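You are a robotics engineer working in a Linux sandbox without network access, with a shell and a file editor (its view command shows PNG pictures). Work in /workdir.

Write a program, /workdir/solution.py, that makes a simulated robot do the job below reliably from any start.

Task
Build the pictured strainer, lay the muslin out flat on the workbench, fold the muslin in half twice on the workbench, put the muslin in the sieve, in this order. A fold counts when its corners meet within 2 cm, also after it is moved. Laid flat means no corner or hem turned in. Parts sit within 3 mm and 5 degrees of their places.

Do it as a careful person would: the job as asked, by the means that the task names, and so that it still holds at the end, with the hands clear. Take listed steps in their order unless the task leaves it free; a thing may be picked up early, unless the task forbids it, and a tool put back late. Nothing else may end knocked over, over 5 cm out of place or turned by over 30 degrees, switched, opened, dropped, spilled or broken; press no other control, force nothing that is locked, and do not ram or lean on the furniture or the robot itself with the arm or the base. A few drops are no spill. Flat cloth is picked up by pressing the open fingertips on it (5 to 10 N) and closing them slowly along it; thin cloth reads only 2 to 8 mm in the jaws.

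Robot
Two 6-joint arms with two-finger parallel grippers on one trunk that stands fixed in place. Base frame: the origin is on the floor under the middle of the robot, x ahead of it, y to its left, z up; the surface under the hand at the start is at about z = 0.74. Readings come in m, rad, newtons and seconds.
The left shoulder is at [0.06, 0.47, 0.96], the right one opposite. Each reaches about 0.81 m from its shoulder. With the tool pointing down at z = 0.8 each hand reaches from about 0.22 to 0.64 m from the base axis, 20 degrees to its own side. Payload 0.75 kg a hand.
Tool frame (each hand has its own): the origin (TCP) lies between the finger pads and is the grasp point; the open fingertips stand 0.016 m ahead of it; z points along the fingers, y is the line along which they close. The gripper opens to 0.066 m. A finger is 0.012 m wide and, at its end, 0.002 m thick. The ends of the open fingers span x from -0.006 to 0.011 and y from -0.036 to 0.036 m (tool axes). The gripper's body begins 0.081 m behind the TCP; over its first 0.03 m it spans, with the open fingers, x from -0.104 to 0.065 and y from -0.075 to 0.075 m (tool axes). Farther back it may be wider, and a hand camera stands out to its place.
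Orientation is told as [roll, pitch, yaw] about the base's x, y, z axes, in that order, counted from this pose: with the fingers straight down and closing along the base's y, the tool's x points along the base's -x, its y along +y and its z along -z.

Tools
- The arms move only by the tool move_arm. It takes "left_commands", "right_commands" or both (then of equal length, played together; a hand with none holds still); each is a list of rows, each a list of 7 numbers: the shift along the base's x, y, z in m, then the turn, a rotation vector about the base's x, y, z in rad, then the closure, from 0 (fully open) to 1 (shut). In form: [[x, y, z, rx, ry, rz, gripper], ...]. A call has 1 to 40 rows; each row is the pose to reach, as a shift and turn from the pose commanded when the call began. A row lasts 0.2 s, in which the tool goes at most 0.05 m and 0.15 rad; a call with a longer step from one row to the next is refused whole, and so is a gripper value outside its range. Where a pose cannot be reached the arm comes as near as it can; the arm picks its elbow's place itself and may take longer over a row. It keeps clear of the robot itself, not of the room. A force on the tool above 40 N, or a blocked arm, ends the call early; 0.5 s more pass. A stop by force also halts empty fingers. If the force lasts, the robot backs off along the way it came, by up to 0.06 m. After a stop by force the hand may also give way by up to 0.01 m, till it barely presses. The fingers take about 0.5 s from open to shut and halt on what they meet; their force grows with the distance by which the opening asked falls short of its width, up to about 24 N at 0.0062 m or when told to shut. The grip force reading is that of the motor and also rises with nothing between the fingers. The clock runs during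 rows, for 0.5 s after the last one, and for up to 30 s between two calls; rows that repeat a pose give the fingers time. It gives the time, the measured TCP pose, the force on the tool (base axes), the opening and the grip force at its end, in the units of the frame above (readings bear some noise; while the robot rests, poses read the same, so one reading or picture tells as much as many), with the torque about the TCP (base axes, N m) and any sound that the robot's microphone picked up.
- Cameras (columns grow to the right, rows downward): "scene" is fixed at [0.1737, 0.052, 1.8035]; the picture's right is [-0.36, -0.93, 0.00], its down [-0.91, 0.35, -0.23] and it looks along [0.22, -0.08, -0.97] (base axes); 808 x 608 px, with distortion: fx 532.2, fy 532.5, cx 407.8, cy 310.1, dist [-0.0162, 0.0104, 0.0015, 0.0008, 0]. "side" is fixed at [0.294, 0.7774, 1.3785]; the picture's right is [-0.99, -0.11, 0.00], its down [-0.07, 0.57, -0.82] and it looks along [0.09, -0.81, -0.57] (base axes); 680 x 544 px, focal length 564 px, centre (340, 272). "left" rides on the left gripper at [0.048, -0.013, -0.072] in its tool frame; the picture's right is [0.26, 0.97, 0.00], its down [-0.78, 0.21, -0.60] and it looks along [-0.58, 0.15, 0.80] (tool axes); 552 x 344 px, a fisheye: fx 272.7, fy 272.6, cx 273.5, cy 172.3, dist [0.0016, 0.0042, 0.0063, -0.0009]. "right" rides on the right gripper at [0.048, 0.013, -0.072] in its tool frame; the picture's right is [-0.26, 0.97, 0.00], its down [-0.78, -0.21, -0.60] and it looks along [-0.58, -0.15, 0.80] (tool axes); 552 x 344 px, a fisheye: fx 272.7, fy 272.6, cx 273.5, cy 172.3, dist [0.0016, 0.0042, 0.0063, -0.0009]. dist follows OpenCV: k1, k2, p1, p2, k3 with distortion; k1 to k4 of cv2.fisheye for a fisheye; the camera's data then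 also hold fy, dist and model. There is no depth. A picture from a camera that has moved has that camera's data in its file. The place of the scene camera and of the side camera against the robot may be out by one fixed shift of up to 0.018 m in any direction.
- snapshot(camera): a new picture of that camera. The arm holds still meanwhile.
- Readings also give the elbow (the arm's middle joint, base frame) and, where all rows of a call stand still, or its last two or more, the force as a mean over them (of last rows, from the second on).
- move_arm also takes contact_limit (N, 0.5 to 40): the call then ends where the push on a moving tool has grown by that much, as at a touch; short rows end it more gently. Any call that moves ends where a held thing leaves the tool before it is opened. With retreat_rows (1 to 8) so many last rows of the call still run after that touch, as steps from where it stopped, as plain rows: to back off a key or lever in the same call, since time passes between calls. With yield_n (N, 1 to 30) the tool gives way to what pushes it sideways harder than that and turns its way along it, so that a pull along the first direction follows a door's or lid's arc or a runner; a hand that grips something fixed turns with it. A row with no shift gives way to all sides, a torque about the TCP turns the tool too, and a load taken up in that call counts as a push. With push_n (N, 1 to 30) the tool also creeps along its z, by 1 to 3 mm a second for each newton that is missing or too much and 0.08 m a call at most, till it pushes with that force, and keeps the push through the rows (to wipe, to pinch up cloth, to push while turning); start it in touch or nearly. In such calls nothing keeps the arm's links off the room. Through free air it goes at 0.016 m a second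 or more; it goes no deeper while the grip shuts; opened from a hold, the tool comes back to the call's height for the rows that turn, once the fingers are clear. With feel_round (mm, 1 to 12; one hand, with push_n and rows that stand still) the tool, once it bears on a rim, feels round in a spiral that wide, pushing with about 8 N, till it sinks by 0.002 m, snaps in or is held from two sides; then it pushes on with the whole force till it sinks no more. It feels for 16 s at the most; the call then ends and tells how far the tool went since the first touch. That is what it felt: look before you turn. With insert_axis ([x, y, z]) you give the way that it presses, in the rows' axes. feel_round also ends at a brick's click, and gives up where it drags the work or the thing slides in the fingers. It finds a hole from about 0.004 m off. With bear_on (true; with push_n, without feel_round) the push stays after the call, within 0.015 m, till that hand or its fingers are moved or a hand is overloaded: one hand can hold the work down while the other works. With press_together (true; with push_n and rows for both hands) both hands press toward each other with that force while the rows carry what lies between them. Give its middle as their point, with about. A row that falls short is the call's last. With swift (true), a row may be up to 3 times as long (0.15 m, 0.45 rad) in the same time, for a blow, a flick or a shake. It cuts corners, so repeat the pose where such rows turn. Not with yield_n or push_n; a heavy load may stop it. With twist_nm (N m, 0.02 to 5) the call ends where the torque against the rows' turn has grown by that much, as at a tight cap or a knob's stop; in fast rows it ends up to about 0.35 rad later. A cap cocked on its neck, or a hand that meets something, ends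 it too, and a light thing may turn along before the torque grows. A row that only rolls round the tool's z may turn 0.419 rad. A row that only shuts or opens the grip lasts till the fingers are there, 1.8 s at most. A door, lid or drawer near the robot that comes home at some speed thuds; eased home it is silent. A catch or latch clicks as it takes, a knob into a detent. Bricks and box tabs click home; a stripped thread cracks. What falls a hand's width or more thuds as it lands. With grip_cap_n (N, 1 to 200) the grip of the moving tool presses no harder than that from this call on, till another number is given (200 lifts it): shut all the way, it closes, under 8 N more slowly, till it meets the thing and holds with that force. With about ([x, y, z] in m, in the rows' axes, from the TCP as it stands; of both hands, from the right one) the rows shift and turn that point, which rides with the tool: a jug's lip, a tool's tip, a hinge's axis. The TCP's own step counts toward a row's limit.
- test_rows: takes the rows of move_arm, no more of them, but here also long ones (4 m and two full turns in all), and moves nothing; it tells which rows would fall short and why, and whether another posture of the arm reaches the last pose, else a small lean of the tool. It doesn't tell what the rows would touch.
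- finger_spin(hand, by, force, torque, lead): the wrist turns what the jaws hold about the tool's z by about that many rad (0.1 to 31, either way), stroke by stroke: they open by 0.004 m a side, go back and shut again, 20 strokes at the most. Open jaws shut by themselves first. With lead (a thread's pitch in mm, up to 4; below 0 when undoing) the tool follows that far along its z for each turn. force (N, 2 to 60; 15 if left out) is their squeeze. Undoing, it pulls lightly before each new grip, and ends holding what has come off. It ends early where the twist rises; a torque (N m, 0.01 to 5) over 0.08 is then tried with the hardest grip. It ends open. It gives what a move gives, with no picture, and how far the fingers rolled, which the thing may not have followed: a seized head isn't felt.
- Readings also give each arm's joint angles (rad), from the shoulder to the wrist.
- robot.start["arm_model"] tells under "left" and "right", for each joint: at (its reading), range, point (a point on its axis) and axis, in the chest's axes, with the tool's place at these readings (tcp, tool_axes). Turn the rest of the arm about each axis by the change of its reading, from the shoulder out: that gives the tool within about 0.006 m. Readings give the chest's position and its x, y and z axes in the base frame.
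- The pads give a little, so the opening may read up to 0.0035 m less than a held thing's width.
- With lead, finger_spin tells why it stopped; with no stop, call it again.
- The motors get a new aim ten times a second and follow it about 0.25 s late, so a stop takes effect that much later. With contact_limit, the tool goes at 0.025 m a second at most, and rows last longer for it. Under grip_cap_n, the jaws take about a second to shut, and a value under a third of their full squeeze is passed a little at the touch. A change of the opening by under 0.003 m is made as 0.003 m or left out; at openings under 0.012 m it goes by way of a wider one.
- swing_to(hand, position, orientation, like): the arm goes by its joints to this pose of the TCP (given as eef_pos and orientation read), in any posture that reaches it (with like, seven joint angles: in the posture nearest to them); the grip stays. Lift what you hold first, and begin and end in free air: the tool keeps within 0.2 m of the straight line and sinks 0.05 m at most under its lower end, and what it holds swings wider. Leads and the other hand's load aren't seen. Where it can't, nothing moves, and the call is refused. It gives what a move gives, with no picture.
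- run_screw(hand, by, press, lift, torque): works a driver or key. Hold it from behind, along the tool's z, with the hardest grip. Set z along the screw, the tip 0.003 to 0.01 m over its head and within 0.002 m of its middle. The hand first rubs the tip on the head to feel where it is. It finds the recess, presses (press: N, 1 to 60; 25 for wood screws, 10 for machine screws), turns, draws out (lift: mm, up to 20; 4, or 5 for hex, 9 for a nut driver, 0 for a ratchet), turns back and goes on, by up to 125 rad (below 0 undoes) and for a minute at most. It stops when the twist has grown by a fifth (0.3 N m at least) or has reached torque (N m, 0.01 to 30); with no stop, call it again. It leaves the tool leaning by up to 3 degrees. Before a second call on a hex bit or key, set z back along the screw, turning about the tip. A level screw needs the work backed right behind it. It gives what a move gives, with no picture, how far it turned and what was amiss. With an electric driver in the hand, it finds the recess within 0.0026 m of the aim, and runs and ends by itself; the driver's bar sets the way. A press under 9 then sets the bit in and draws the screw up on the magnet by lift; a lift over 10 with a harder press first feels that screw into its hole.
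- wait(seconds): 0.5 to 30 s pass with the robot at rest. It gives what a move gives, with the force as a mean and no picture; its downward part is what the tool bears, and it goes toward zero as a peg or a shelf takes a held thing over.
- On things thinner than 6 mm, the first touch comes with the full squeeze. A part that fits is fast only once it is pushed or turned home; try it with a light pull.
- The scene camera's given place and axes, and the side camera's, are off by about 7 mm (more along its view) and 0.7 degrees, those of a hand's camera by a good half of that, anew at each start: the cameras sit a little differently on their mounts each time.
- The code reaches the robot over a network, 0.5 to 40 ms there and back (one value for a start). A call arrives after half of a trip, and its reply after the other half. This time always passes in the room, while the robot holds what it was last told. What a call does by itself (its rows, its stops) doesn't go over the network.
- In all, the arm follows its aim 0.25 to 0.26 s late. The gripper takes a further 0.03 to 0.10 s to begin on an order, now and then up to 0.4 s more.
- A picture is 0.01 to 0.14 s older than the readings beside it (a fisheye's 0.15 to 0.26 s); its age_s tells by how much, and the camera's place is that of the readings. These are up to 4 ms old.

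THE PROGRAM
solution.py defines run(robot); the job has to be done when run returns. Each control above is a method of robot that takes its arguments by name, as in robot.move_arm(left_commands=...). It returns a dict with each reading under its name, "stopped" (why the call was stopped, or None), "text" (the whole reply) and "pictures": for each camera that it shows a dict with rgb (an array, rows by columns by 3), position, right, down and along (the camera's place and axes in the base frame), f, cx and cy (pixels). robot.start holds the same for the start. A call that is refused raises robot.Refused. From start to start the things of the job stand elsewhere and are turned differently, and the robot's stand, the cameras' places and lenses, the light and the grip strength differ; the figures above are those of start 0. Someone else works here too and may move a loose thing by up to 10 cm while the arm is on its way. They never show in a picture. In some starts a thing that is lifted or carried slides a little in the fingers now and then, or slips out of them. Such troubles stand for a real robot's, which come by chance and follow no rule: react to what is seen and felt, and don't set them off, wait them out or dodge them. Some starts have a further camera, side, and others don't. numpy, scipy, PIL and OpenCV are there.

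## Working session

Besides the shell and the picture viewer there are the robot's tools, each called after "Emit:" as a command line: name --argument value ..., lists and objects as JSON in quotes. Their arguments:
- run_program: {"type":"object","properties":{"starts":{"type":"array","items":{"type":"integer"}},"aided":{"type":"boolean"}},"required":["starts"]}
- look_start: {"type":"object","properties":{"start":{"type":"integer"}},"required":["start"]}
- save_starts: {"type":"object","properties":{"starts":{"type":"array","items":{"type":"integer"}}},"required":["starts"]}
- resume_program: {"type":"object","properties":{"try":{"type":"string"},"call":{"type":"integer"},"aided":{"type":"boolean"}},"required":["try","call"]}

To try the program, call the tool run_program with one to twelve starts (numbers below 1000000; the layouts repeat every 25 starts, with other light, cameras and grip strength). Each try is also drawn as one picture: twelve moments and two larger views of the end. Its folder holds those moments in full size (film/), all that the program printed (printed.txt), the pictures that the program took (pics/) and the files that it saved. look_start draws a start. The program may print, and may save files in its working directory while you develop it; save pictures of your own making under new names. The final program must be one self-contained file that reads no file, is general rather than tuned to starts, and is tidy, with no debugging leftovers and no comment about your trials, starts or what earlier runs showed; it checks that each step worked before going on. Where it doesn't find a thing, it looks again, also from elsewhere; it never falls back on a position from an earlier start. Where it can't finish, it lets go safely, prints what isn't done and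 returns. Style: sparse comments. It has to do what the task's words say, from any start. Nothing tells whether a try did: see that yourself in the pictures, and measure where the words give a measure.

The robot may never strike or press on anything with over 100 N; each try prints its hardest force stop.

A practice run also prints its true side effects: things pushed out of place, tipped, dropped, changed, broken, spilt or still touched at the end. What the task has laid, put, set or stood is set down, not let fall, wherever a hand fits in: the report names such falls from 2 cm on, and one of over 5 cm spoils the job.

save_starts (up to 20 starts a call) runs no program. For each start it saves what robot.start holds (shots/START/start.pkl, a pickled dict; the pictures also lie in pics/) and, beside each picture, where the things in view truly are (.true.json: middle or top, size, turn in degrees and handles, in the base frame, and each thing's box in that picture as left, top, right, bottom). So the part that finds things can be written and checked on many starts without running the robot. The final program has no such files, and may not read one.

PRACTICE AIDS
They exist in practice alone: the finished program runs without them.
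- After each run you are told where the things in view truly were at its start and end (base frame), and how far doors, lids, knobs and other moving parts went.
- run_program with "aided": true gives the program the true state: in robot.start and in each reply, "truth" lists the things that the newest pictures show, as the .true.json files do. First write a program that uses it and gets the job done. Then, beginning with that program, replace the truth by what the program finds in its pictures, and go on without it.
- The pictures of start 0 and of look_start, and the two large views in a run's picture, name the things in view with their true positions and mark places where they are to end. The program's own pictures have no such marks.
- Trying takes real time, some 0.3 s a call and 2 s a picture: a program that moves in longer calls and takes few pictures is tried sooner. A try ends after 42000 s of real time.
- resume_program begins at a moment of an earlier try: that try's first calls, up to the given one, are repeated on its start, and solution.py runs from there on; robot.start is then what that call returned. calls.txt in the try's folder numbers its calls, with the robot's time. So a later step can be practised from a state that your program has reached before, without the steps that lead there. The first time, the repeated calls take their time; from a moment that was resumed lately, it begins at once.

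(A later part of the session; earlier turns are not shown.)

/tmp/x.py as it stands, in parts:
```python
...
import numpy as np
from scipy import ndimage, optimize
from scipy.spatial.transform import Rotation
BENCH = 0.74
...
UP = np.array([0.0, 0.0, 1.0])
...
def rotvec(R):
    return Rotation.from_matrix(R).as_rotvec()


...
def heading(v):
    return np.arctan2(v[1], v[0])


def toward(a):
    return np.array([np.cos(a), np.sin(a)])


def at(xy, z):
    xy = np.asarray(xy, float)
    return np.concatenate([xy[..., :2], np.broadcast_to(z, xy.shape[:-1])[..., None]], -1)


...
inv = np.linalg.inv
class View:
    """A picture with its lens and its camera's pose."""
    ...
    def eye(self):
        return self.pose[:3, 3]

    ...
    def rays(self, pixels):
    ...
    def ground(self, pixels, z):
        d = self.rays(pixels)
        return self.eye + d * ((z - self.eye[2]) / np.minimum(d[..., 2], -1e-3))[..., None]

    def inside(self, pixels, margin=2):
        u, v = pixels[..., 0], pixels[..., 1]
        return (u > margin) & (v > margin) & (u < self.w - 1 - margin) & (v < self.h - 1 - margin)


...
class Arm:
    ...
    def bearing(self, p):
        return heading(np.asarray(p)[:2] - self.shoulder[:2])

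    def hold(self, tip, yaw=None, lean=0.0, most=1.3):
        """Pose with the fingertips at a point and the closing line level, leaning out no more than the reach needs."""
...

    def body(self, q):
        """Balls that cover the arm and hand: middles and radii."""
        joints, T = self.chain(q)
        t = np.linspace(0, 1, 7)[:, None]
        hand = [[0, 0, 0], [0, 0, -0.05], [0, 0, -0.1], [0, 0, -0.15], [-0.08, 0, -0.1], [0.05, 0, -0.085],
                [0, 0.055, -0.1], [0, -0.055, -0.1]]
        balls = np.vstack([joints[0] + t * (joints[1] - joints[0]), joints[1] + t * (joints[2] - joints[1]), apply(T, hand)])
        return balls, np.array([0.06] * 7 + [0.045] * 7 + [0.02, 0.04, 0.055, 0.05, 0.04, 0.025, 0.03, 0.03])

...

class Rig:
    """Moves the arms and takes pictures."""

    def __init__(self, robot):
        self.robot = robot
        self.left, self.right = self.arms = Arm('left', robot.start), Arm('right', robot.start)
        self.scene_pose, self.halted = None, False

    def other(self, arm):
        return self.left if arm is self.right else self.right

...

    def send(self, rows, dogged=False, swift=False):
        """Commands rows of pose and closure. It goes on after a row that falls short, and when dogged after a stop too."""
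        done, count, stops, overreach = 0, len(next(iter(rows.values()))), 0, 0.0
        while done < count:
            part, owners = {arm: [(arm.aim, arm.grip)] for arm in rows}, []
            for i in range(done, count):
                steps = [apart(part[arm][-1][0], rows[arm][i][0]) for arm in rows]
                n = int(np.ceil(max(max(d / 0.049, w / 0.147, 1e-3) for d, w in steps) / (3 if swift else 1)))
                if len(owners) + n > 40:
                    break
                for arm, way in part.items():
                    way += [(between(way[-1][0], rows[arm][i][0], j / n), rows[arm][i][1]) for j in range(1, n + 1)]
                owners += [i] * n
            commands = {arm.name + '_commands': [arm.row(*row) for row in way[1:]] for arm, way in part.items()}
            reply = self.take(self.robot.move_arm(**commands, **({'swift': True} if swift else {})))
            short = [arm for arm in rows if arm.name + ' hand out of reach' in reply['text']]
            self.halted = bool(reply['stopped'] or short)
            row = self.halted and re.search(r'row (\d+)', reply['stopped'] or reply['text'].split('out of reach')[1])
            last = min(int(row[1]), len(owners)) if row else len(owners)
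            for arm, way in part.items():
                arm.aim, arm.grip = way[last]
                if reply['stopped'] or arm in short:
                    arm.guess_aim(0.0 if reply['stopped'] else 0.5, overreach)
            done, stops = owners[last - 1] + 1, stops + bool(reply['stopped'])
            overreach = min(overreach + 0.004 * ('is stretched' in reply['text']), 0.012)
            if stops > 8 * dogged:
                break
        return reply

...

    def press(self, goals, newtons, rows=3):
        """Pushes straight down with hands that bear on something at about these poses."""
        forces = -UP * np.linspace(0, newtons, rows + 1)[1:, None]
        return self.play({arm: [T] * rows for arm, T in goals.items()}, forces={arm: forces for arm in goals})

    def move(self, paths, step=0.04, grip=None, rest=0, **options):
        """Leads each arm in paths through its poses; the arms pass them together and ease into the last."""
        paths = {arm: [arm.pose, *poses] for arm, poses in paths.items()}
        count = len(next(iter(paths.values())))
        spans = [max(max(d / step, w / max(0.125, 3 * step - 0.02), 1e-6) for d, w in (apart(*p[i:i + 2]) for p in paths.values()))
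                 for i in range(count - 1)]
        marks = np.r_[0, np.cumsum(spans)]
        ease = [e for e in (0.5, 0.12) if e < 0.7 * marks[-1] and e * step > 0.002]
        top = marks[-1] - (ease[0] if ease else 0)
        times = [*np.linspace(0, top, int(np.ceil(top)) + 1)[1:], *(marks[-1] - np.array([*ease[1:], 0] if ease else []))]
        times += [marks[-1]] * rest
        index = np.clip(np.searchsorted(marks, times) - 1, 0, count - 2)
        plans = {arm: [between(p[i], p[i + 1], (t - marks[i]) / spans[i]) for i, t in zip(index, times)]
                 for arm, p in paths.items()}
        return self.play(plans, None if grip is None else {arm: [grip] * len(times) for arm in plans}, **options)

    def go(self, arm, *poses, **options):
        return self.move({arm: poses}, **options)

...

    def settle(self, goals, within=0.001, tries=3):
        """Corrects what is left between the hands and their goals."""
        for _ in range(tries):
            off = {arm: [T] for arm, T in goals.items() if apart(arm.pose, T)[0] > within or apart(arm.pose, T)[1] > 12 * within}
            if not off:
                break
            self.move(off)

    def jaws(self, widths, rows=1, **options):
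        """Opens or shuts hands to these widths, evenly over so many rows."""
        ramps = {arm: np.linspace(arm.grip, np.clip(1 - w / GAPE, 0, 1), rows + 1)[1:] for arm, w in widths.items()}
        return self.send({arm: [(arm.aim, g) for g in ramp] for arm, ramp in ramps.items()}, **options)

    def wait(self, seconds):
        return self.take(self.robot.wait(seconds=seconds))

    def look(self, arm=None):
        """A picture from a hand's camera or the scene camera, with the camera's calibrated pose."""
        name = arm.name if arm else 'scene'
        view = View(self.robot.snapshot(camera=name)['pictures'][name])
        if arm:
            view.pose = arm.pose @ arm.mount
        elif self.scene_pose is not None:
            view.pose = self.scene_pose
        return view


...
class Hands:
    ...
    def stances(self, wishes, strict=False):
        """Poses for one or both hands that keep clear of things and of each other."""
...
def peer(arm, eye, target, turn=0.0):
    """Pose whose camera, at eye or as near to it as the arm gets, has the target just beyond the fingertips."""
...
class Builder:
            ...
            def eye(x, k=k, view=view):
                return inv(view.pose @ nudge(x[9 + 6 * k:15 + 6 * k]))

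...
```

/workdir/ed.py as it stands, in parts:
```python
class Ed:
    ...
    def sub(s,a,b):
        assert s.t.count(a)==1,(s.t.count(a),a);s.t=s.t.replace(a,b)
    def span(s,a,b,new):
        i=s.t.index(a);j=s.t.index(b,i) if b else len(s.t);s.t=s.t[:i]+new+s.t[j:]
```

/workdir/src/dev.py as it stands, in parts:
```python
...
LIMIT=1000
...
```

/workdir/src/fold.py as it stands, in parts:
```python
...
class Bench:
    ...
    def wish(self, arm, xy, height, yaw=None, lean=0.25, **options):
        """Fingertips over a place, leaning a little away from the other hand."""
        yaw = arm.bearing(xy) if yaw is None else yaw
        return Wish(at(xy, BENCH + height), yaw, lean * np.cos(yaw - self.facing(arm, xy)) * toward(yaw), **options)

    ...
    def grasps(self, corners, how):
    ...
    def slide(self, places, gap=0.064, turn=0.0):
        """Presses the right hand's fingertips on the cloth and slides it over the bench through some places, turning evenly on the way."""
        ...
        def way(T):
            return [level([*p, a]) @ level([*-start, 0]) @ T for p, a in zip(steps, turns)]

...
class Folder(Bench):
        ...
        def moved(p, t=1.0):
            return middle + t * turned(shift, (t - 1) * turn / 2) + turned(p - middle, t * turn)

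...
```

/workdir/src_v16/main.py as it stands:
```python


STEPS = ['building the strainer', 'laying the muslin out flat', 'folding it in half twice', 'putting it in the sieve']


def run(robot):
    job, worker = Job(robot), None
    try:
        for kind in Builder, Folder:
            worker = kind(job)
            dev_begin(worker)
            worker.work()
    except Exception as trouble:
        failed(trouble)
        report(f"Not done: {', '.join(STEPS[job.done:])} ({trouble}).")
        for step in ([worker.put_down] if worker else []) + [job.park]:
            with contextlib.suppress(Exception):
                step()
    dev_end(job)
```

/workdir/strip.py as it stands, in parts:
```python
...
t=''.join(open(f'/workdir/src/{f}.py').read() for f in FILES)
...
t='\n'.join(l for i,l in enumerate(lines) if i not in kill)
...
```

```bash
cd /workdir && sed -n '/def ground/,/^$/p' src/base.py; cat src/build.py
```

```text
    def ground(self, pixels, z):
        d = self.rays(pixels)
        return self.eye + d * ((z - self.eye[2]) / np.minimum(d[..., 2], -1e-3))[..., None]



RACK = [(-0.126, w) for w in (-0.15, -0.09, -0.03, 0.03)]
SEAT = BOARD + 0.111
DEPTH = SOCKET_TOP - SOCKET_FLOOR
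CORNERS = ((1, -1), (1, 1), (-1, -1), (-1, 1))
GRIP = 0.049
LEVEL = [0.01, 0.01, 0.0015, 0.006, 0.006, 0.05]
RING = Outline.join([circle(DEPTH * UP, 0.0111, RISE, 48), circle(DEPTH * UP, 0.0168, STEP, 48)])


def leaning(p, yaw, lean):
    return frame(spin(2, yaw) @ spin(1, -lean) @ DOWN, p)


def strain_at(arm, T, rise):
    """How awkward it is for an arm to work at a pose and above it: stretched out, or with its wrist nearly straight."""
    cost = 0.0
    for P in (T, shifted(T, rise * UP)):
        q = arm.ik(P)
        if not arm.reaches(P, 0.03) or q[4] < 0.33:
            return np.inf
        cost = max(cost, 0.7 * (0.95 - q[2]), 0.5 * (0.6 - q[4]))
    return cost


def plumb(T, p):
    """T stood upright at p by the least turn."""
    axis = np.cross(T[:3, 2], UP)
    return frame(rot(unit(axis) * np.arcsin(min(norm(axis), 1))) @ T[:3, :3], p)


def turned_like(T, other):
    """The same square, by whole quarter turns nearest to another."""
    return T @ quarter(round(heading((inv(T) @ other)[:, 0]) / (np.pi / 2)))


def sieve_hull(T):
    return apply(T, np.vstack([square(SIEVE, z, STEP).points for z in (0, SIEVE_TALL)]))


class Builder:
    def __init__(self, job):
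        self.job, self.rig = job, job.rig
        self.planted, self.racked, self.taken = [], list(RACK), {}

    def slot(self, place):
        return apply(self.job.board, [*place, 0])

    def socket(self, corner):
        return apply(self.job.stand, [corner[0] * SOCKET, corner[1] * SOCKET, SOCKET_FLOOR])

    def behind_legs(self, view, hidden):
        for corner in self.planted:
            cover(view, leg_hull(frame(np.eye(3), self.socket(corner))), hidden)
        return hidden

    def see_held_leg(self, view, arm, held):
        """The leg's pose in the hand, where it may have slid or pivoted about the closing line."""
        across = unit(np.cross([0, 1, 0], held[:3, 2]))
        leg = arm.pose @ frame(np.column_stack([across, np.cross(held[:3, 2], across), held[:3, 2]]), held[:3, 3])
        fits = []
        for shift, slide, pivot in ((0.002, 0.007, 0.04), (0.007, 0.025, 0.3)):
            fits.append(fit_leg(view, leg, inv(held)[2, 3], (shift, min(shift, 0.004)), slide, (0.04, pivot)))
            if fits[0][1] > 0.8:
                break
        leg, seen = fits[0] if fits[-1][1] < fits[0][1] + 0.1 else fits[-1]
        return inv(arm.pose) @ leg, seen

    def see_ring(self, view, floor, hidden, span):
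        ring, seen = settle_on(view, RING, frame(np.eye(3), floor), [0.003] * 2 + [1e-5] * 4, [(span, 0.0005)] * 2 + [FIXED] * 4, hidden, (3, 2))
        return ring[:3, 3], seen

    def see_socket(self, view, corner, hidden, span):
        """Where the hand's camera has a socket's floor, or None."""
        middle = [corner[0] * SOCKET, corner[1] * SOCKET, SOCKET_FLOOR]
        pivot = frame(np.eye(3), middle)
        grid = [(span, 0.0015), (span, 0.0015), FIXED, FIXED, FIXED, (4 * span, 0.012)]
        both = Outline.join([STAND_EDGES.moved(inv(pivot)), RING])
        rough, share = settle_on(view, both, self.job.stand @ pivot, [0.01, 0.01, 0.0005, 0.003, 0.003, 0.05], grid, self.behind_legs(view, hidden))
        floor, seen = self.see_ring(view, rough[:3, 3], hidden, 0.0015)
        trace_build('  socket', view.number, round(share, 2), round(seen, 2), (rough[:3, 3] - self.socket(corner)) * 1000)
        if share + seen < 0.8:
            return None
        self.job.stand = level(flat(rough @ inv(pivot)), BOARD)
        return floor if seen > 0.4 else rough[:3, 3]

    def things(self, but=None):
        """Points on the legs that stand about."""
        feet = [self.socket(c) for c in self.planted] + [self.slot(p) for p in self.racked if p != but]
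        return np.reshape([p + z * UP for p in feet for z in (0.04, 0.06, 0.08, 0.1, 0.115)], (-1, 3))

    def best_yaw(self, arm, foot, lean, things):
        """Cost and yaw of the best way to have a leaning hand round a leg that stands at a place."""
        ways = [(np.inf, 0.0)]
        for aside in np.arange(-1.0, 1.01, 0.2):
            T = leaning(foot + GRIP * UP, arm.bearing(foot) + aside, lean)
            cost = strain_at(arm, T, 0.09)
            if np.isfinite(cost):
                room = min(clearance(shifted(T, z * UP), things) for z in (0, 0.02))
                ways.append((cost + 0.2 * abs(aside) + 30 * max(0.02 - room, 0), arm.bearing(foot) + aside))
        return min(ways)

    def plan_leg(self, corner):
        """Arm, place in the rack, lean and yaw for taking a leg to a socket."""
        ways = []
        for arm in self.rig.arms:
            for lean in np.arange(0.1, 0.8, 0.06):
                cost = self.best_yaw(arm, self.socket(corner), lean, self.things())[0] + 0.5 * lean + 2 * max(lean - 0.45, 0)
                for place in self.racked * bool(np.isfinite(cost)):
                    more, yaw = self.best_yaw(arm, self.slot(place), lean, self.things(place))
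                    ways.append((cost + 0.5 * more, arm, place, lean, yaw))
        best = min(ways, key=lambda way: way[0], default=[np.inf])
        if not np.isfinite(best[0]):
            raise Failure('no leg is in reach for one of the sockets')
        trace_build('corner', corner, best[1].name, round(best[3], 2), self.rig.clock, best[0])
        return best[1:]

    def clear_off(self, arm, width=0.046):
        self.rig.jaws({arm: width})
        self.rig.go(arm, shifted(arm.pose, max(BOARD + LEG + 0.03 - arm.p[2], 0.01) * UP))

    def take_leg(self, arm, foot, yaw, lean):
        """Grips a standing leg and lifts it; gives its pose in the hand."""
        rig, leg = self.rig, frame(rotz(yaw), foot)
        above = leaning(foot + (LEG + 0.03) * UP, yaw, lean)
        rig.go(arm, shifted(arm.pose, max(above[2, 3] - arm.p[2], 0) * UP), above, step=0.048, grip=0.35)
        for span in (0.012, 0.004):
            view = rig.look(arm)
            leg, seen = fit_leg(view, leg, 0.0, (span, span), 0.004, (0.0, 0.0), 0.012)
            if seen < 0.6:
                askew = fit_leg(view, frame(rotz(yaw), foot), 0.006, (0.004, 0.004), 0.004, (0.24, 0.24), 0.012)
                leg, seen = askew if askew[1] > seen + 0.08 else (leg, seen)
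            trace_build('  leg seen', round(seen, 2), (leg[:3, 3] - foot) * 1000)
            if seen < 0.45:
                return None
            grasp = leaning(at(apply(leg, GRIP * UP), foot[2] + GRIP), yaw, lean)
            if apart(arm.pose, grasp)[0] > 0.002:
                rig.go(arm, shifted(grasp, max(arm.p[2] - grasp[2, 3], 0) * UP), grasp, step=0.025)
        rig.jaws({arm: 0}, 3)
        if not 0.014 < arm.width < 0.022:
            return None
        held, self.taken[arm] = inv(arm.pose) @ leg, arm.pose
        held = nudge([0, 0, 0, np.arctan(held[1, 2] / held[2, 2]), 0, 0]) @ held
        held[1, 3] = 0
        rig.go(arm, shifted(arm.pose, 0.025 * UP), step=0.012)
        return held

    def survey_socket(self, arm, held, corner, lean):
        """Holds the leg over or beside its socket, where the hand's camera sees the ring; gives the socket's floor."""
        rig, floor = self.rig, self.socket(corner)
        cost, yaw = self.best_yaw(arm, floor, lean, self.things())
        if not np.isfinite(cost):
            return None
        view = rig.look(arm)
        hidden = cover(view, leg_hull(arm.pose @ held), fingers(view))
        over = plumb(level([0, 0, yaw - yaw_and_tilt(arm.pose)[0]]) @ arm.pose @ held, floor + 0.052 * UP) @ inv(held)

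        def merit(T):
            pixels = view.project(apply(arm.pose @ inv(T), RING.points + floor))
            return np.mean(view.inside(pixels, 8) & (sample(hidden, pixels[None])[0] == 0)) - 4 * apart(T, over)[0]

        spots = [shifted(over, rotz(yaw) @ [a, b, 0]) for a in np.arange(-0.03, 0.021, 0.01) for b in np.arange(-0.03, 0.031, 0.01)]
        spot = max((T for T in spots if arm.reaches(T, 0.02) and gap_to(T, self.things()) > 0.014), key=merit, default=over)
        path = np.linspace((arm.pose @ held)[:3, 3], (spot @ held)[:3, 3], 30)
        crowded = norm((path[:, None] - self.things())[..., :2]).min(initial=1.0) < 0.045
        lifted = shifted(arm.pose, max(BOARD + (LEG + 0.025 if crowded else 0.065) - path[0, 2], 0) * UP)
        rig.go(arm, lifted, shifted(spot, ((lifted - spot)[2, 3] if crowded else 0.008) * UP), spot)
        view = rig.look(arm)
        return self.see_socket(view, corner, cover(view, leg_hull(arm.pose @ held), fingers(view)), 0.012)

    def align_leg(self, arm, held, floor, aside):
        """Brings the held leg plumb over a socket, with an offset; gives its pose in the hand and the pose it is to have."""
        leg = plumb(arm.pose @ held, floor)
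        self.rig.go(arm, *(shifted(leg, z * UP) @ inv(held) for z in (0.052, DEPTH + 0.016)), step=0.02)
        for k in range(7):
            view = self.rig.look(arm)
            held, seen = self.see_held_leg(view, arm, held)
            if arm.width < 0.014 or seen < 0.4:
                return None
            now = arm.pose @ held
            ring, sure = self.see_ring(view, floor, cover(view, leg_hull(now), fingers(view)), 0.005)
            floor = ring if sure > 0.45 else floor
            leg, off = plumb(now, floor + aside), now[:3, 3] - floor - aside
            trace_build('  hover', view.number, round(seen, 2), round(sure, 2), 'off', off * 1000, 'held', held[:3, 3] * 1000, 'tilt', np.degrees(now[:2, 2]), dev_leg(self, view, CORNERS[len(self.planted)]))
            if k == 6 or (norm(off[:2]) < 0.0006 + 0.0001 * k and DEPTH + 0.002 < off[2] < DEPTH + 0.013 and norm(now[:2, 2]) < 0.02):
                return held, leg
            self.rig.ease_down(arm, shifted(leg, (DEPTH + 0.007) * UP) @ inv(held))

    def sink_leg(self, arm, held, leg):
        """Works the held leg down with a light, circling push, since a hard one wedges it; gives how high its foot stays."""
        def height():
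            return (arm.pose @ held - leg)[2, 3]

        for _ in range(4):
            top = height()
            radius = np.array([-0.004, 0.002] if top > DEPTH - 0.006 else [-0.002, 0.001])
            helix = [[*toward(0.9 * k) * radius * min(0.5 + k / 10, 1, 14 - k), max(top - 0.002 - 0.0005 * k, 0)] for k in range(15)]
            self.rig.play({arm: [shifted(leg, rotz(arm.bearing(arm.p)) @ d) @ inv(held) for d in helix]}, forces={arm: [-1.5 * UP] * 15})
            held = self.see_held_leg(self.rig.look(arm), arm, held)[0]
            trace_build('  felt', (arm.pose @ held - leg)[:3, 3] * 1000)
            if height() < 0.006 or top - height() < 0.002:
                break
        return height()

    def wedged(self, arm, held, floor):
        """Whether the socket hangs on the held leg, with its floor at this place in the hand."""
        view = self.rig.look(arm)
        return self.see_ring(view, apply(arm.pose, floor), cover(view, leg_hull(arm.pose @ held), fingers(view)), 0.005)[1] > 0.65

    def insert_leg(self, arm, held, corner, lean):
        """Gets the held leg's foot into a socket; gives the pose that it is to have and its height above that, or None if it is lost."""
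        leg = lowest = None
        for aside in (0.0, 0.0, 0.0015, -0.0015, 0.0, 0.003, -0.003, 0.0):
            floor = self.survey_socket(arm, held, corner, lean)
            if leg is not None and self.wedged(arm, held, (inv(lowest) @ leg)[:3, 3]):
                self.rig.go(arm, shifted(lowest, 0.015 * UP), lowest, step=0.008, gain=0)
                return leg, DEPTH - 0.01
            if floor is None and arm.width > 0.014:
                self.job.relocate()
            aside *= at(toward(arm.bearing(arm.p)), 0.0)
            aligned = floor is not None and self.align_leg(arm, held, floor, aside)
            if arm.width < 0.014:
                return None
            if aligned:
                held, leg = aligned[0], shifted(aligned[1], -aside)
                self.rig.go(arm, shifted(leg, aside + (DEPTH - 0.01) * UP) @ inv(held), step=0.004, gain=0)
                trace_build('  probe', (arm.pose @ held - leg)[:3, 3] * 1000)
                height, lowest = self.sink_leg(arm, held, leg), arm.pose
                if height < DEPTH - 0.005:
                    return leg, height
                self.rig.go(arm, shifted(leg, aside + (DEPTH + 0.016) * UP) @ inv(held), step=0.008)
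        raise Failure('a leg does not go into its socket')

    def plant_leg(self, arm, held, corner, lean):
        rig, inserted = self.rig, self.insert_leg(arm, held, corner, lean)
        if inserted is None:
            return False
        leg, height = inserted
        for k in range(3):
            rig.jaws({arm: 0.026}, 2)
            if height < 0.009 or k == 2:
                break
            T, seen = fit_leg(rig.look(arm), shifted(leg, height / 2 * UP), DEPTH, (0.005, 0.005), height / 2 + 0.004, (0.1, 0.1), DEPTH)
            trace_build('  caged', round(seen, 2), (T - leg)[2, 3] * 1000)
            if seen < 0.5 or T[2, 3] - leg[2, 3] < 0.007:
                break
            rig.jaws({arm: 0}, 2)
            height = self.sink_leg(arm, inv(arm.pose) @ T, leg)
        self.clear_off(arm)
        return self.stands(arm, leg)

    def stands(self, arm, leg):
        """Whether a leg stands at its place, as the hand's camera has it from above or from further back."""
        middle, back = apply(leg, LEG / 2 * UP), -toward(arm.bearing(arm.p))
        for away in (0.0, 0.13, 0.18):
            if away:
                self.rig.go(arm, shifted(arm.pose, 0.02 * UP), peer(arm, middle + at(away * back, 0.2), middle))
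            T, seen = fit_leg(self.rig.look(arm), leg, 0.0, (0.004 + 0.02 * away,) * 2, 0.025, (0.06, 0.06), DEPTH)
            trace_build('  planted', round(seen, 2), (T[:3, 3] - leg[:3, 3]) * 1000, np.degrees(T[:2, 2]), away)
            if seen > 0.6 and abs(T[2, 3] - leg[2, 3]) < 0.015:
                return True
        return False

    def legs(self):
        missed = []
        while len(self.planted) < 4:
            corner = CORNERS[len(self.planted)]
            arm, place, lean, yaw = self.plan_leg(corner)
            self.job.park(self.rig.other(arm))
            held = self.take_leg(arm, self.slot(place), yaw, lean)
            if held is not None or missed.count(place) > 1:
                self.racked.remove(place)
            if held is not None and self.plant_leg(arm, held, corner, lean):
                self.planted.append(corner)
            else:
                missed.append(place)
                self.clear_off(arm)
                self.job.relocate()

    def see_sieve(self, view, T, grid, sigma, hidden):
        return settle_on(view, sieve_outline(apply(inv(T), view.eye)), T, sigma, grid, hidden, (6, 4, 3, 2))

    def sieve_grips(self, sieve):
        """Ways to carry the sieve by a wall: cost, arm, its pose in the sieve, and the sieve's quarter turns on the legs."""
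        seat = shifted(self.job.stand, (SEAT - BOARD) * UP)
        legs = np.array([self.socket(c)[:2] for c in self.planted])
        for arm in self.rig.arms:
            for wall in range(4):
                for yaw in (0, np.pi):
                    local = quarter(wall) @ frame(rotz(yaw), [0, SIEVE - SIEVE_WALL / 2, SIEVE_TALL - 0.003])
                    for k in range(4):
                        ends = [sieve @ local, seat @ quarter(k) @ local]
                        twist = [abs(wrap(heading(T[:, 0]) - arm.bearing(T[:3, 3]))) for T in ends]
                        if max(twist) < 1.4 and norm(legs - ends[0][:2, 3]).min() > 0.11:
                            for lean in np.arange(0, 0.8, 0.06):
                                hand = leaning(np.zeros(3), 0, lean)
                                cost = 0.5 * strain_at(arm, ends[0] @ hand, 0.15) + strain_at(arm, ends[1] @ hand, 0.05)
                                yield cost + 0.6 * lean + 0.1 * sum(twist) + 0.3 * apart(*ends)[1], arm, local @ hand, k

    def watch(self, arms, sieve, span):
        """Follows the sieve and the stand with the scene camera and some hands' cameras together; gives the sieve's pose."""
        views = [self.rig.look(arm) for arm in arms] + [self.rig.look()]
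        self.view = views[-1]
        for _ in range(2):
            fit, stand = self.fit_strainer(views, sieve, span)
            self.counts = sweep(views[-1], [inv(views[-1].pose) @ fit], sieve_outline(apply(inv(fit), views[-1].eye)))[0].round(3)
            if sweep(views[-1], [inv(views[-1].pose) @ fit], sieve_outline(apply(inv(fit), views[-1].eye)))[0] > 0.06:
                self.job.stand = stand
                return fit
            trace_build('  unsure', self.view.number, self.counts, dev_sieve(self, self.view))
            sieve, span = turned_like(find_sieve(views[-1], sieve[2, 3])[0], sieve), 0.008
        raise Slip

    def fit_strainer(self, views, sieve, span):
        masks = [fingers(view) for view in views]
        grid = [(span, 0.002)] * 3 + [(4 * span, 0.015)] * 2 + [FIXED]
        sieve, _ = self.see_sieve(views[0], sieve, grid, [0.005] * 3 + [0.03] * 3, masks[0])
        stand, sights = self.job.stand, []
        for k, (view, mask) in enumerate(zip(views, masks)):
            def eye(x, k=k, view=view):
                return inv(view.pose @ nudge(x[9 + 6 * k:15 + 6 * k]))

            def base(x, eye=eye):
                return eye(x) @ stand @ level(x[6:9])

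            under = cover(view, sieve_hull(sieve), mask.copy())
            sights += [(view, sieve_outline(apply(inv(sieve), view.eye)), mask, lambda x, eye=eye: eye(x) @ sieve @ nudge(x)),
                       (view, STAND_EDGES, self.behind_legs(view, under.copy()), base)]
            if view.fisheye:
                sights.append((view, legs_outline(apply(inv(stand), view.eye)), under, base))
        sigma = [0.005] * 3 + [0.03] * 3 + [0.003, 0.003, 0.02] + ([0.002] * 3 + [0.008] * 3) * (len(views) - 1) + [0.0005] * 6
        x = refine(sights, np.zeros(len(sigma)), sigma, (6, 4, 3, 2))[0]
        return sieve @ nudge(x), stand @ level(x[6:9])

    def misplaced(self, sieve):
        """How far each of the sieve's holes is from its place on the legs."""
        seat = turned_like(shifted(self.job.stand, (SEAT - BOARD) * UP), sieve)
        holes = at(np.array(CORNERS) * SOCKET, 0.0)
        E = inv(seat) @ sieve
        trace_build('  watch', self.view.number, self.counts, 'off', (sieve - seat)[:3, 3] * 1000, np.degrees(rotvec(E[:3, :3])), dev_sieve(self, self.view))
        return seat, apply(sieve, holes) - apply(seat, holes)

    def take_sieve(self):
        """Grips the sieve by a wall; gives the arm, its pose in the sieve, and the sieve's quarter turns on the legs."""
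        rig = self.rig
        sieve, seen = find_sieve(rig.look())
        cost, arm, local, turns = min(self.sieve_grips(sieve), key=lambda way: way[0], default=[np.inf] * 4)
        if not np.isfinite(cost):
            return None
        trace_build('sieve', seen, arm.name, cost, local[:3, 3], turns, rig.clock)
        rig.go(arm, shifted(sieve @ local, 0.17 * UP), shifted(sieve @ local, 0.1 * UP), step=0.048, grip=0.45)
        for height in (0.032, 0.0):
            view = rig.look(arm)
            new, seen = self.see_sieve(view, sieve, [(0.012, 0.001), (0.012, 0.001), FIXED, FIXED, FIXED, (0.036, 0.006)], LEVEL, fingers(view))
            trace_build('  seen', seen, (new - sieve)[:3, 3] * 1000, np.degrees(rotvec(new[:3, :3] @ sieve[:3, :3].T)))
            if seen < (0.28 if apart(new, sieve)[0] < 0.004 + 0.1 * height else 0.48):
                break
            sieve = new
            rig.go(arm, shifted(sieve @ local, (arm.pose - sieve @ local)[2, 3] * UP), shifted(sieve @ local, height * UP), step=0.01 + height / 2)
            if rig.halted:
                break
        else:
            rig.jaws({arm: 0}, 3)
            trace_build('  width', arm.width)
            if 0.004 < arm.width < 0.013:
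                self.taken[arm] = arm.pose
                return arm, inv(sieve) @ arm.pose, turns
        self.clear_off(arm, 0.036)
        return None

    def lower_sieve(self, arms, local, aside):
        """Lines the held sieve up over the legs and works it down part of the way; gives its seat, its offsets and the hand's pose in it."""
        arm = arms[1]
        for i in range(6):
            sieve = self.watch(arms, arm.pose @ inv(local), 0.004 if i else 0.008)
            seat, off = self.misplaced(sieve)
            local = inv(sieve) @ arm.pose
            if norm((off - aside)[:, :2]).max() < 0.0015 + 0.0002 * i and np.ptp(off[:, 2]) < 0.004 and off[:, 2].max() < 0.04:
                break
            self.rig.ease_down(arm, shifted(seat, aside + 0.033 * UP) @ local)
        goal = shifted(seat, aside + 0.005 * UP)
        self.rig.go(arm, goal @ local, step=0.005, gain=0)
        for radius in (0.0035, 0.006, 0.0):
            sieve = self.watch(arms, arm.pose @ inv(local), 0.008)
            seat, off = self.misplaced(sieve)
            if off[:, 2].max() < 0.013 or not radius:
                return seat, off, inv(sieve) @ arm.pose
            circling = [level(radius * min(k / 4, 1, 5 - k / 4) * np.r_[toward(0.9 * k), 4 * np.sin(0.55 * k)]) for k in range(1, 21)]
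            self.rig.play({arm: [goal @ T @ local for T in circling]}, gain=0)

    def mount_sieve(self, arm, local, turns):
        """Sets the held sieve on the legs while the other hand's camera watches; tells whether it sits."""
        rig, stand, watcher = self.rig, self.job.stand, self.rig.other(arm)
        rig.go(arm, shifted(arm.pose, 0.03 * UP), shifted(arm.pose, 0.16 * UP), step=0.02)
        if arm.width < 0.004:
            self.clear_off(arm)
            return False
        post = peer(watcher, apply(stand, [-0.26, 0.2 * watcher.side, 0.26]), apply(stand, [0, 0, 0.07]))
        rig.move({arm: [shifted(stand, (SEAT - BOARD + 0.048) * UP) @ quarter(turns) @ local], watcher: [post]})
        for k in range(9):
            if arm.width < 0.004:
                break
            seat, off, local = self.lower_sieve((watcher, arm), local, 0.003 * (k > 0) * at(toward(1.4 + 2.4 * k), 0.0))
            if off[:, 2].max() < 0.013:
                rig.go(arm, shifted(seat, -0.001 * UP) @ local, step=0.005, gain=0)
                rig.jaws({arm: 0.036}, 2)
                rig.go(arm, shifted(arm.pose, 0.08 * UP))
                sieve = self.watch((watcher, arm), seat, 0.006)
                seat, off = self.misplaced(sieve)
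                if np.abs(off[:, 2]).max() < 0.009 and norm(off[:, :2]).max() < 0.008:
                    return True
                rig.go(arm, sieve @ local, step=0.025)
                rig.jaws({arm: 0}, 3)
            rig.go(arm, shifted(arm.pose, 0.025 * UP), shifted(seat, 0.04 * UP) @ local, step=0.01)
        else:
            raise Failure('the sieve does not go on the legs')
        self.clear_off(arm)
        return False

    def sieve(self):
        for _ in range(8):
            self.job.relocate()
            hold = self.take_sieve()
            with contextlib.suppress(Slip):
                if hold and self.mount_sieve(*hold):
                    self.job.park()
                    trace_build('  end', dev_sieve(self, self.rig.look()), [dev_leg(self, None, c)[1:] for c in CORNERS])
                    return
            self.put_down()
        raise Failure('the sieve is not on the legs')

    def work(self):
        self.job.calibrate()
        dev_save(self.job)
        self.legs()
        self.sieve()

    def put_down(self):
        """Takes a part that is still in a hand back to where it was taken from."""
        for arm, T in self.taken.items():
            if arm.grip == 1 and arm.width > 0.004:
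                self.job.park(self.rig.other(arm))
                self.rig.go(arm, *(shifted(P, (SEAT + 0.1 - P[2, 3]) * UP) for P in (arm.pose, T)), shifted(T, 0.03 * UP), step=0.025)
                self.rig.go(arm, T, step=0.006, gain=0)
                self.clear_off(arm, 0.036)
```

```bash
cd /workdir; python3 - <<'EOF'
from ed import *
with Ed('base.py') as e:
    e.sub('from scipy import ndimage, optimize','from scipy import ndimage')
    e.sub('''    def ground(self, pixels, z):
        d = self.rays(pixels)
        return self.eye + d * ((z - self.eye[2]) / np.minimum(d[..., 2], -1e-3))[..., None]

''','')
with Ed('arm.py') as e:
    e.span('\n    def body(self, q):','\n\nclass Rig','')
    e.span('    def press(self','    def move(','')
    e.span('    def settle(self','    def jaws(','')
    e.span('    def wait(self','    def look(','')
    e.sub(', dogged=False, swift=False',', dogged=False')
    e.sub(' / (3 if swift else 1)','')
    e.sub(", **({'swift': True} if swift else {})",'')
with Ed('build.py') as e:
    e.sub('        E = inv(seat) @ sieve\n','')
    e.sub('rotvec(E[:3, :3])','rotvec((inv(seat) @ sieve)[:3, :3])')
EOF
./mk.sh src/dev.py src/main.py; python3 strip.py /tmp/x.py; awk 'length>160' /tmp/x.py; grep -n "rays" /tmp/x.py | head -5; sed -n 120,140p /tmp/x.py
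```

```text
lines 2557 unused ['rays']
undefined []
long 6
        around = [np.linspace([self.NEAR, self.END - 0.01, 0.045], [self.FAR, self.END - 0.01, 0.045], 30), np.linspace([-0.18, -0.06, 0.012], [-0.18, 0.18, 0.012], 16)]
            path = [arm.hold(socket + d * way + z * UP, lean=lean) for d, z, lean in ((-0.06, 0.22, 0.3), (-0.04, 0.12, 0.97), (-0.02, 0.03, 0.97), (-0.012, 0, 0.97))]
            self.rig.go(self.right, peer(self.right, at(middle - 0.1 * toward(self.right.bearing(middle)), BENCH + 0.47), at(middle, BENCH)), step=0.048, grip=0.0)
        poses = {arm: [shifted(rocked(T, e, how.rock), (g / 2 + how.share * (how.gap - g)) * (how.rock * UP - e)) for g in gaps] for arm, (T, e) in grasps.items()}
        T = self.hands.stances({arm: self.wish(arm, start, 0.001, heading(self.ahead) + 0.3 - turn, 0.0, level=True, turns=(-0.6, 1.2), work=lambda T: way(T)[::-2])})[arm]
        self.slide([moved(start, t) for t in np.linspace(0, 1, 2 + int(abs(turn) / 0.2))], np.clip(np.sqrt(area) - 2 * abs(aside) - 0.05, 0.02, 0.064), turn + 1e-6)
118:    def rays(self, pixels):
        if self.fisheye:
            r = np.maximum(norm(seen), 1e-9)
            angle = r
            for _ in range(6):
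                angle = r / self._gain(angle)
            q = np.concatenate([seen * (np.sin(angle) / r)[..., None], np.cos(angle)[..., None]], -1)
        else:
            xy = seen
            for _ in range(6):
                xy = xy + seen - self._bend(xy)
            q = unit(at(xy, 1.0))
        return q @ self.pose[:3, :3].T

    def inside(self, pixels, margin=2):
        u, v = pixels[..., 0], pixels[..., 1]
        return (u > margin) & (v > margin) & (u < self.w - 1 - margin) & (v < self.h - 1 - margin)


def sample(image, pixels, border=cv2.BORDER_REPLICATE):
    """Bilinear values of an image at a 2-d array of pixels."""
    pixels = np.asarray(pixels, np.float32)
```

```bash
cd /workdir && python3 - <<'EOF'
from ed import *
with Ed('base.py') as e:
    i=e.t.index('    def rays(');j=e.t.index('    def inside(');rays=e.t[i:j];e.t=e.t[:i]+e.t[j:]
import textwrap
with Ed('dev.py') as e:
    e.t+='\n'+textwrap.dedent(rays)+'''def ground(self, pixels, z):
    d = self.rays(pixels)
    return self.eye + d * ((z - self.eye[2]) / np.minimum(d[..., 2], -1e-3))[..., None]
View.rays,View.ground=rays,ground
'''
with Ed('build.py') as e:
    e.sub('''            if held is not None or missed.count(place) > 1:
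                self.racked.remove(place)
''','''            self.racked.remove(place)
''')
    e.sub('''                missed.append(place)
''','''                missed.append(place)
                self.racked += [place] * (missed.count(place) < 3)
''')
with Ed('fold.py') as e:
    e.sub('0.045], 30), np.linspace([-0.18','0.045], 30),\n                  np.linspace([-0.18')
    e.sub('''            path = [arm.hold(socket + d * way + z * UP, lean=lean) for d, z, lean in ((-0.06, 0.22, 0.3), (-0.04, 0.12, 0.97), (-0.02, 0.03, 0.97), (-0.012, 0, 0.97))]
''','''            track = (-0.06, 0.22, 0.3), (-0.04, 0.12, 0.97), (-0.02, 0.03, 0.97), (-0.012, 0, 0.97)
            path = [arm.hold(socket + d * way + z * UP, lean=lean) for d, z, lean in track]
''')
    e.sub('''            self.rig.go(self.right, peer(self.right, at(middle - 0.1 * toward(self.right.bearing(middle)), BENCH + 0.47), at(middle, BENCH)), step=0.048, grip=0.0)
''','''            eye = at(middle - 0.1 * toward(self.right.bearing(middle)), BENCH + 0.47)
            self.rig.go(self.right, peer(self.right, eye, at(middle, BENCH)), step=0.048, grip=0.0)
''')
    e.sub('for g in gaps] for arm, (T, e) in grasps.items()}','for g in gaps]\n                 for arm, (T, e) in grasps.items()}')
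    e.sub('''        T = self.hands.stances({arm: self.wish(arm, start, 0.001, heading(self.ahead) + 0.3 - turn, 0.0, level=True, turns=(-0.6, 1.2), work=lambda T: way(T)[::-2])})[arm]
''','''        wish = self.wish(arm, start, 0.001, heading(self.ahead) + 0.3 - turn, 0.0, level=True, turns=(-0.6, 1.2), work=lambda T: way(T)[::-2])
        T = self.hands.stances({arm: wish})[arm]
''')
    e.sub('''        self.slide([moved(start, t) for t in np.linspace(0, 1, 2 + int(abs(turn) / 0.2))], np.clip(np.sqrt(area) - 2 * abs(aside) - 0.05, 0.02, 0.064), turn + 1e-6)
''','''        gap = np.clip(np.sqrt(area) - 2 * abs(aside) - 0.05, 0.02, 0.064)
        self.slide([moved(start, t) for t in np.linspace(0, 1, 2 + int(abs(turn) / 0.2))], gap, turn + 1e-6)
''')
EOF
./mk.sh src/dev.py src/main.py; python3 strip.py /tmp/x.py; time python3 smoke.py 083_start127 | cut -c1-1500 | tail -30; DO='f.fetch()' V=1 python3 smoke.py 083_start127 | tail
```

```text
lines 2548 unused []
undefined []
long 0
built state spread pinch stretch hang state iron slide slide state pinch half half land held RAW1 folded pinch raised raised split rolled left stub held2 RAW2 slide slide COMB shade shade WIPED slide FOLD2 stance folded slide jutted brink low scooped left UP DOWN END in state spread pinch state iron slide slide state pinch half half land held RAW1 folded 
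  SLIP folded state spread pinch stretch hang state iron slide slide state pinch half half land held RAW1 folded pinch raised raised split rolled left stub held2 RAW2 slide slide COMB shade shade WIPED slide FOLD2 stance folded slide jutted brink low scooped left UP DOWN END in ACCEPT fetch fetch fetch fetch state spread pinch state iron slide slide state pinch half half land held RAW1 folded 
  SLIP folded fetch fetch fetch fetch state spread pinch stretch hang state iron slide slide state pinch half half land held RAW1 folded pinch raised raised split rolled left stub held2 RAW2 slide slide COMB shade shade WIPED slide FOLD2 stance folded slide jutted brink low scooped left UP DOWN END in ACCEPT DONE

  fetch 2.1 
  fetch 2.1 
  fetch 2.1 
  fetch 2.1
real	0m53.012s
user	0m49.043s
sys	0m3.172s
```

```bash
cd /workdir
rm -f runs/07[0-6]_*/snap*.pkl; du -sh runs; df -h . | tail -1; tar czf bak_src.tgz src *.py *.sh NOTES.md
```

```text
9.0G	runs
/dev/vda        252G   11G   71G  14% /
```

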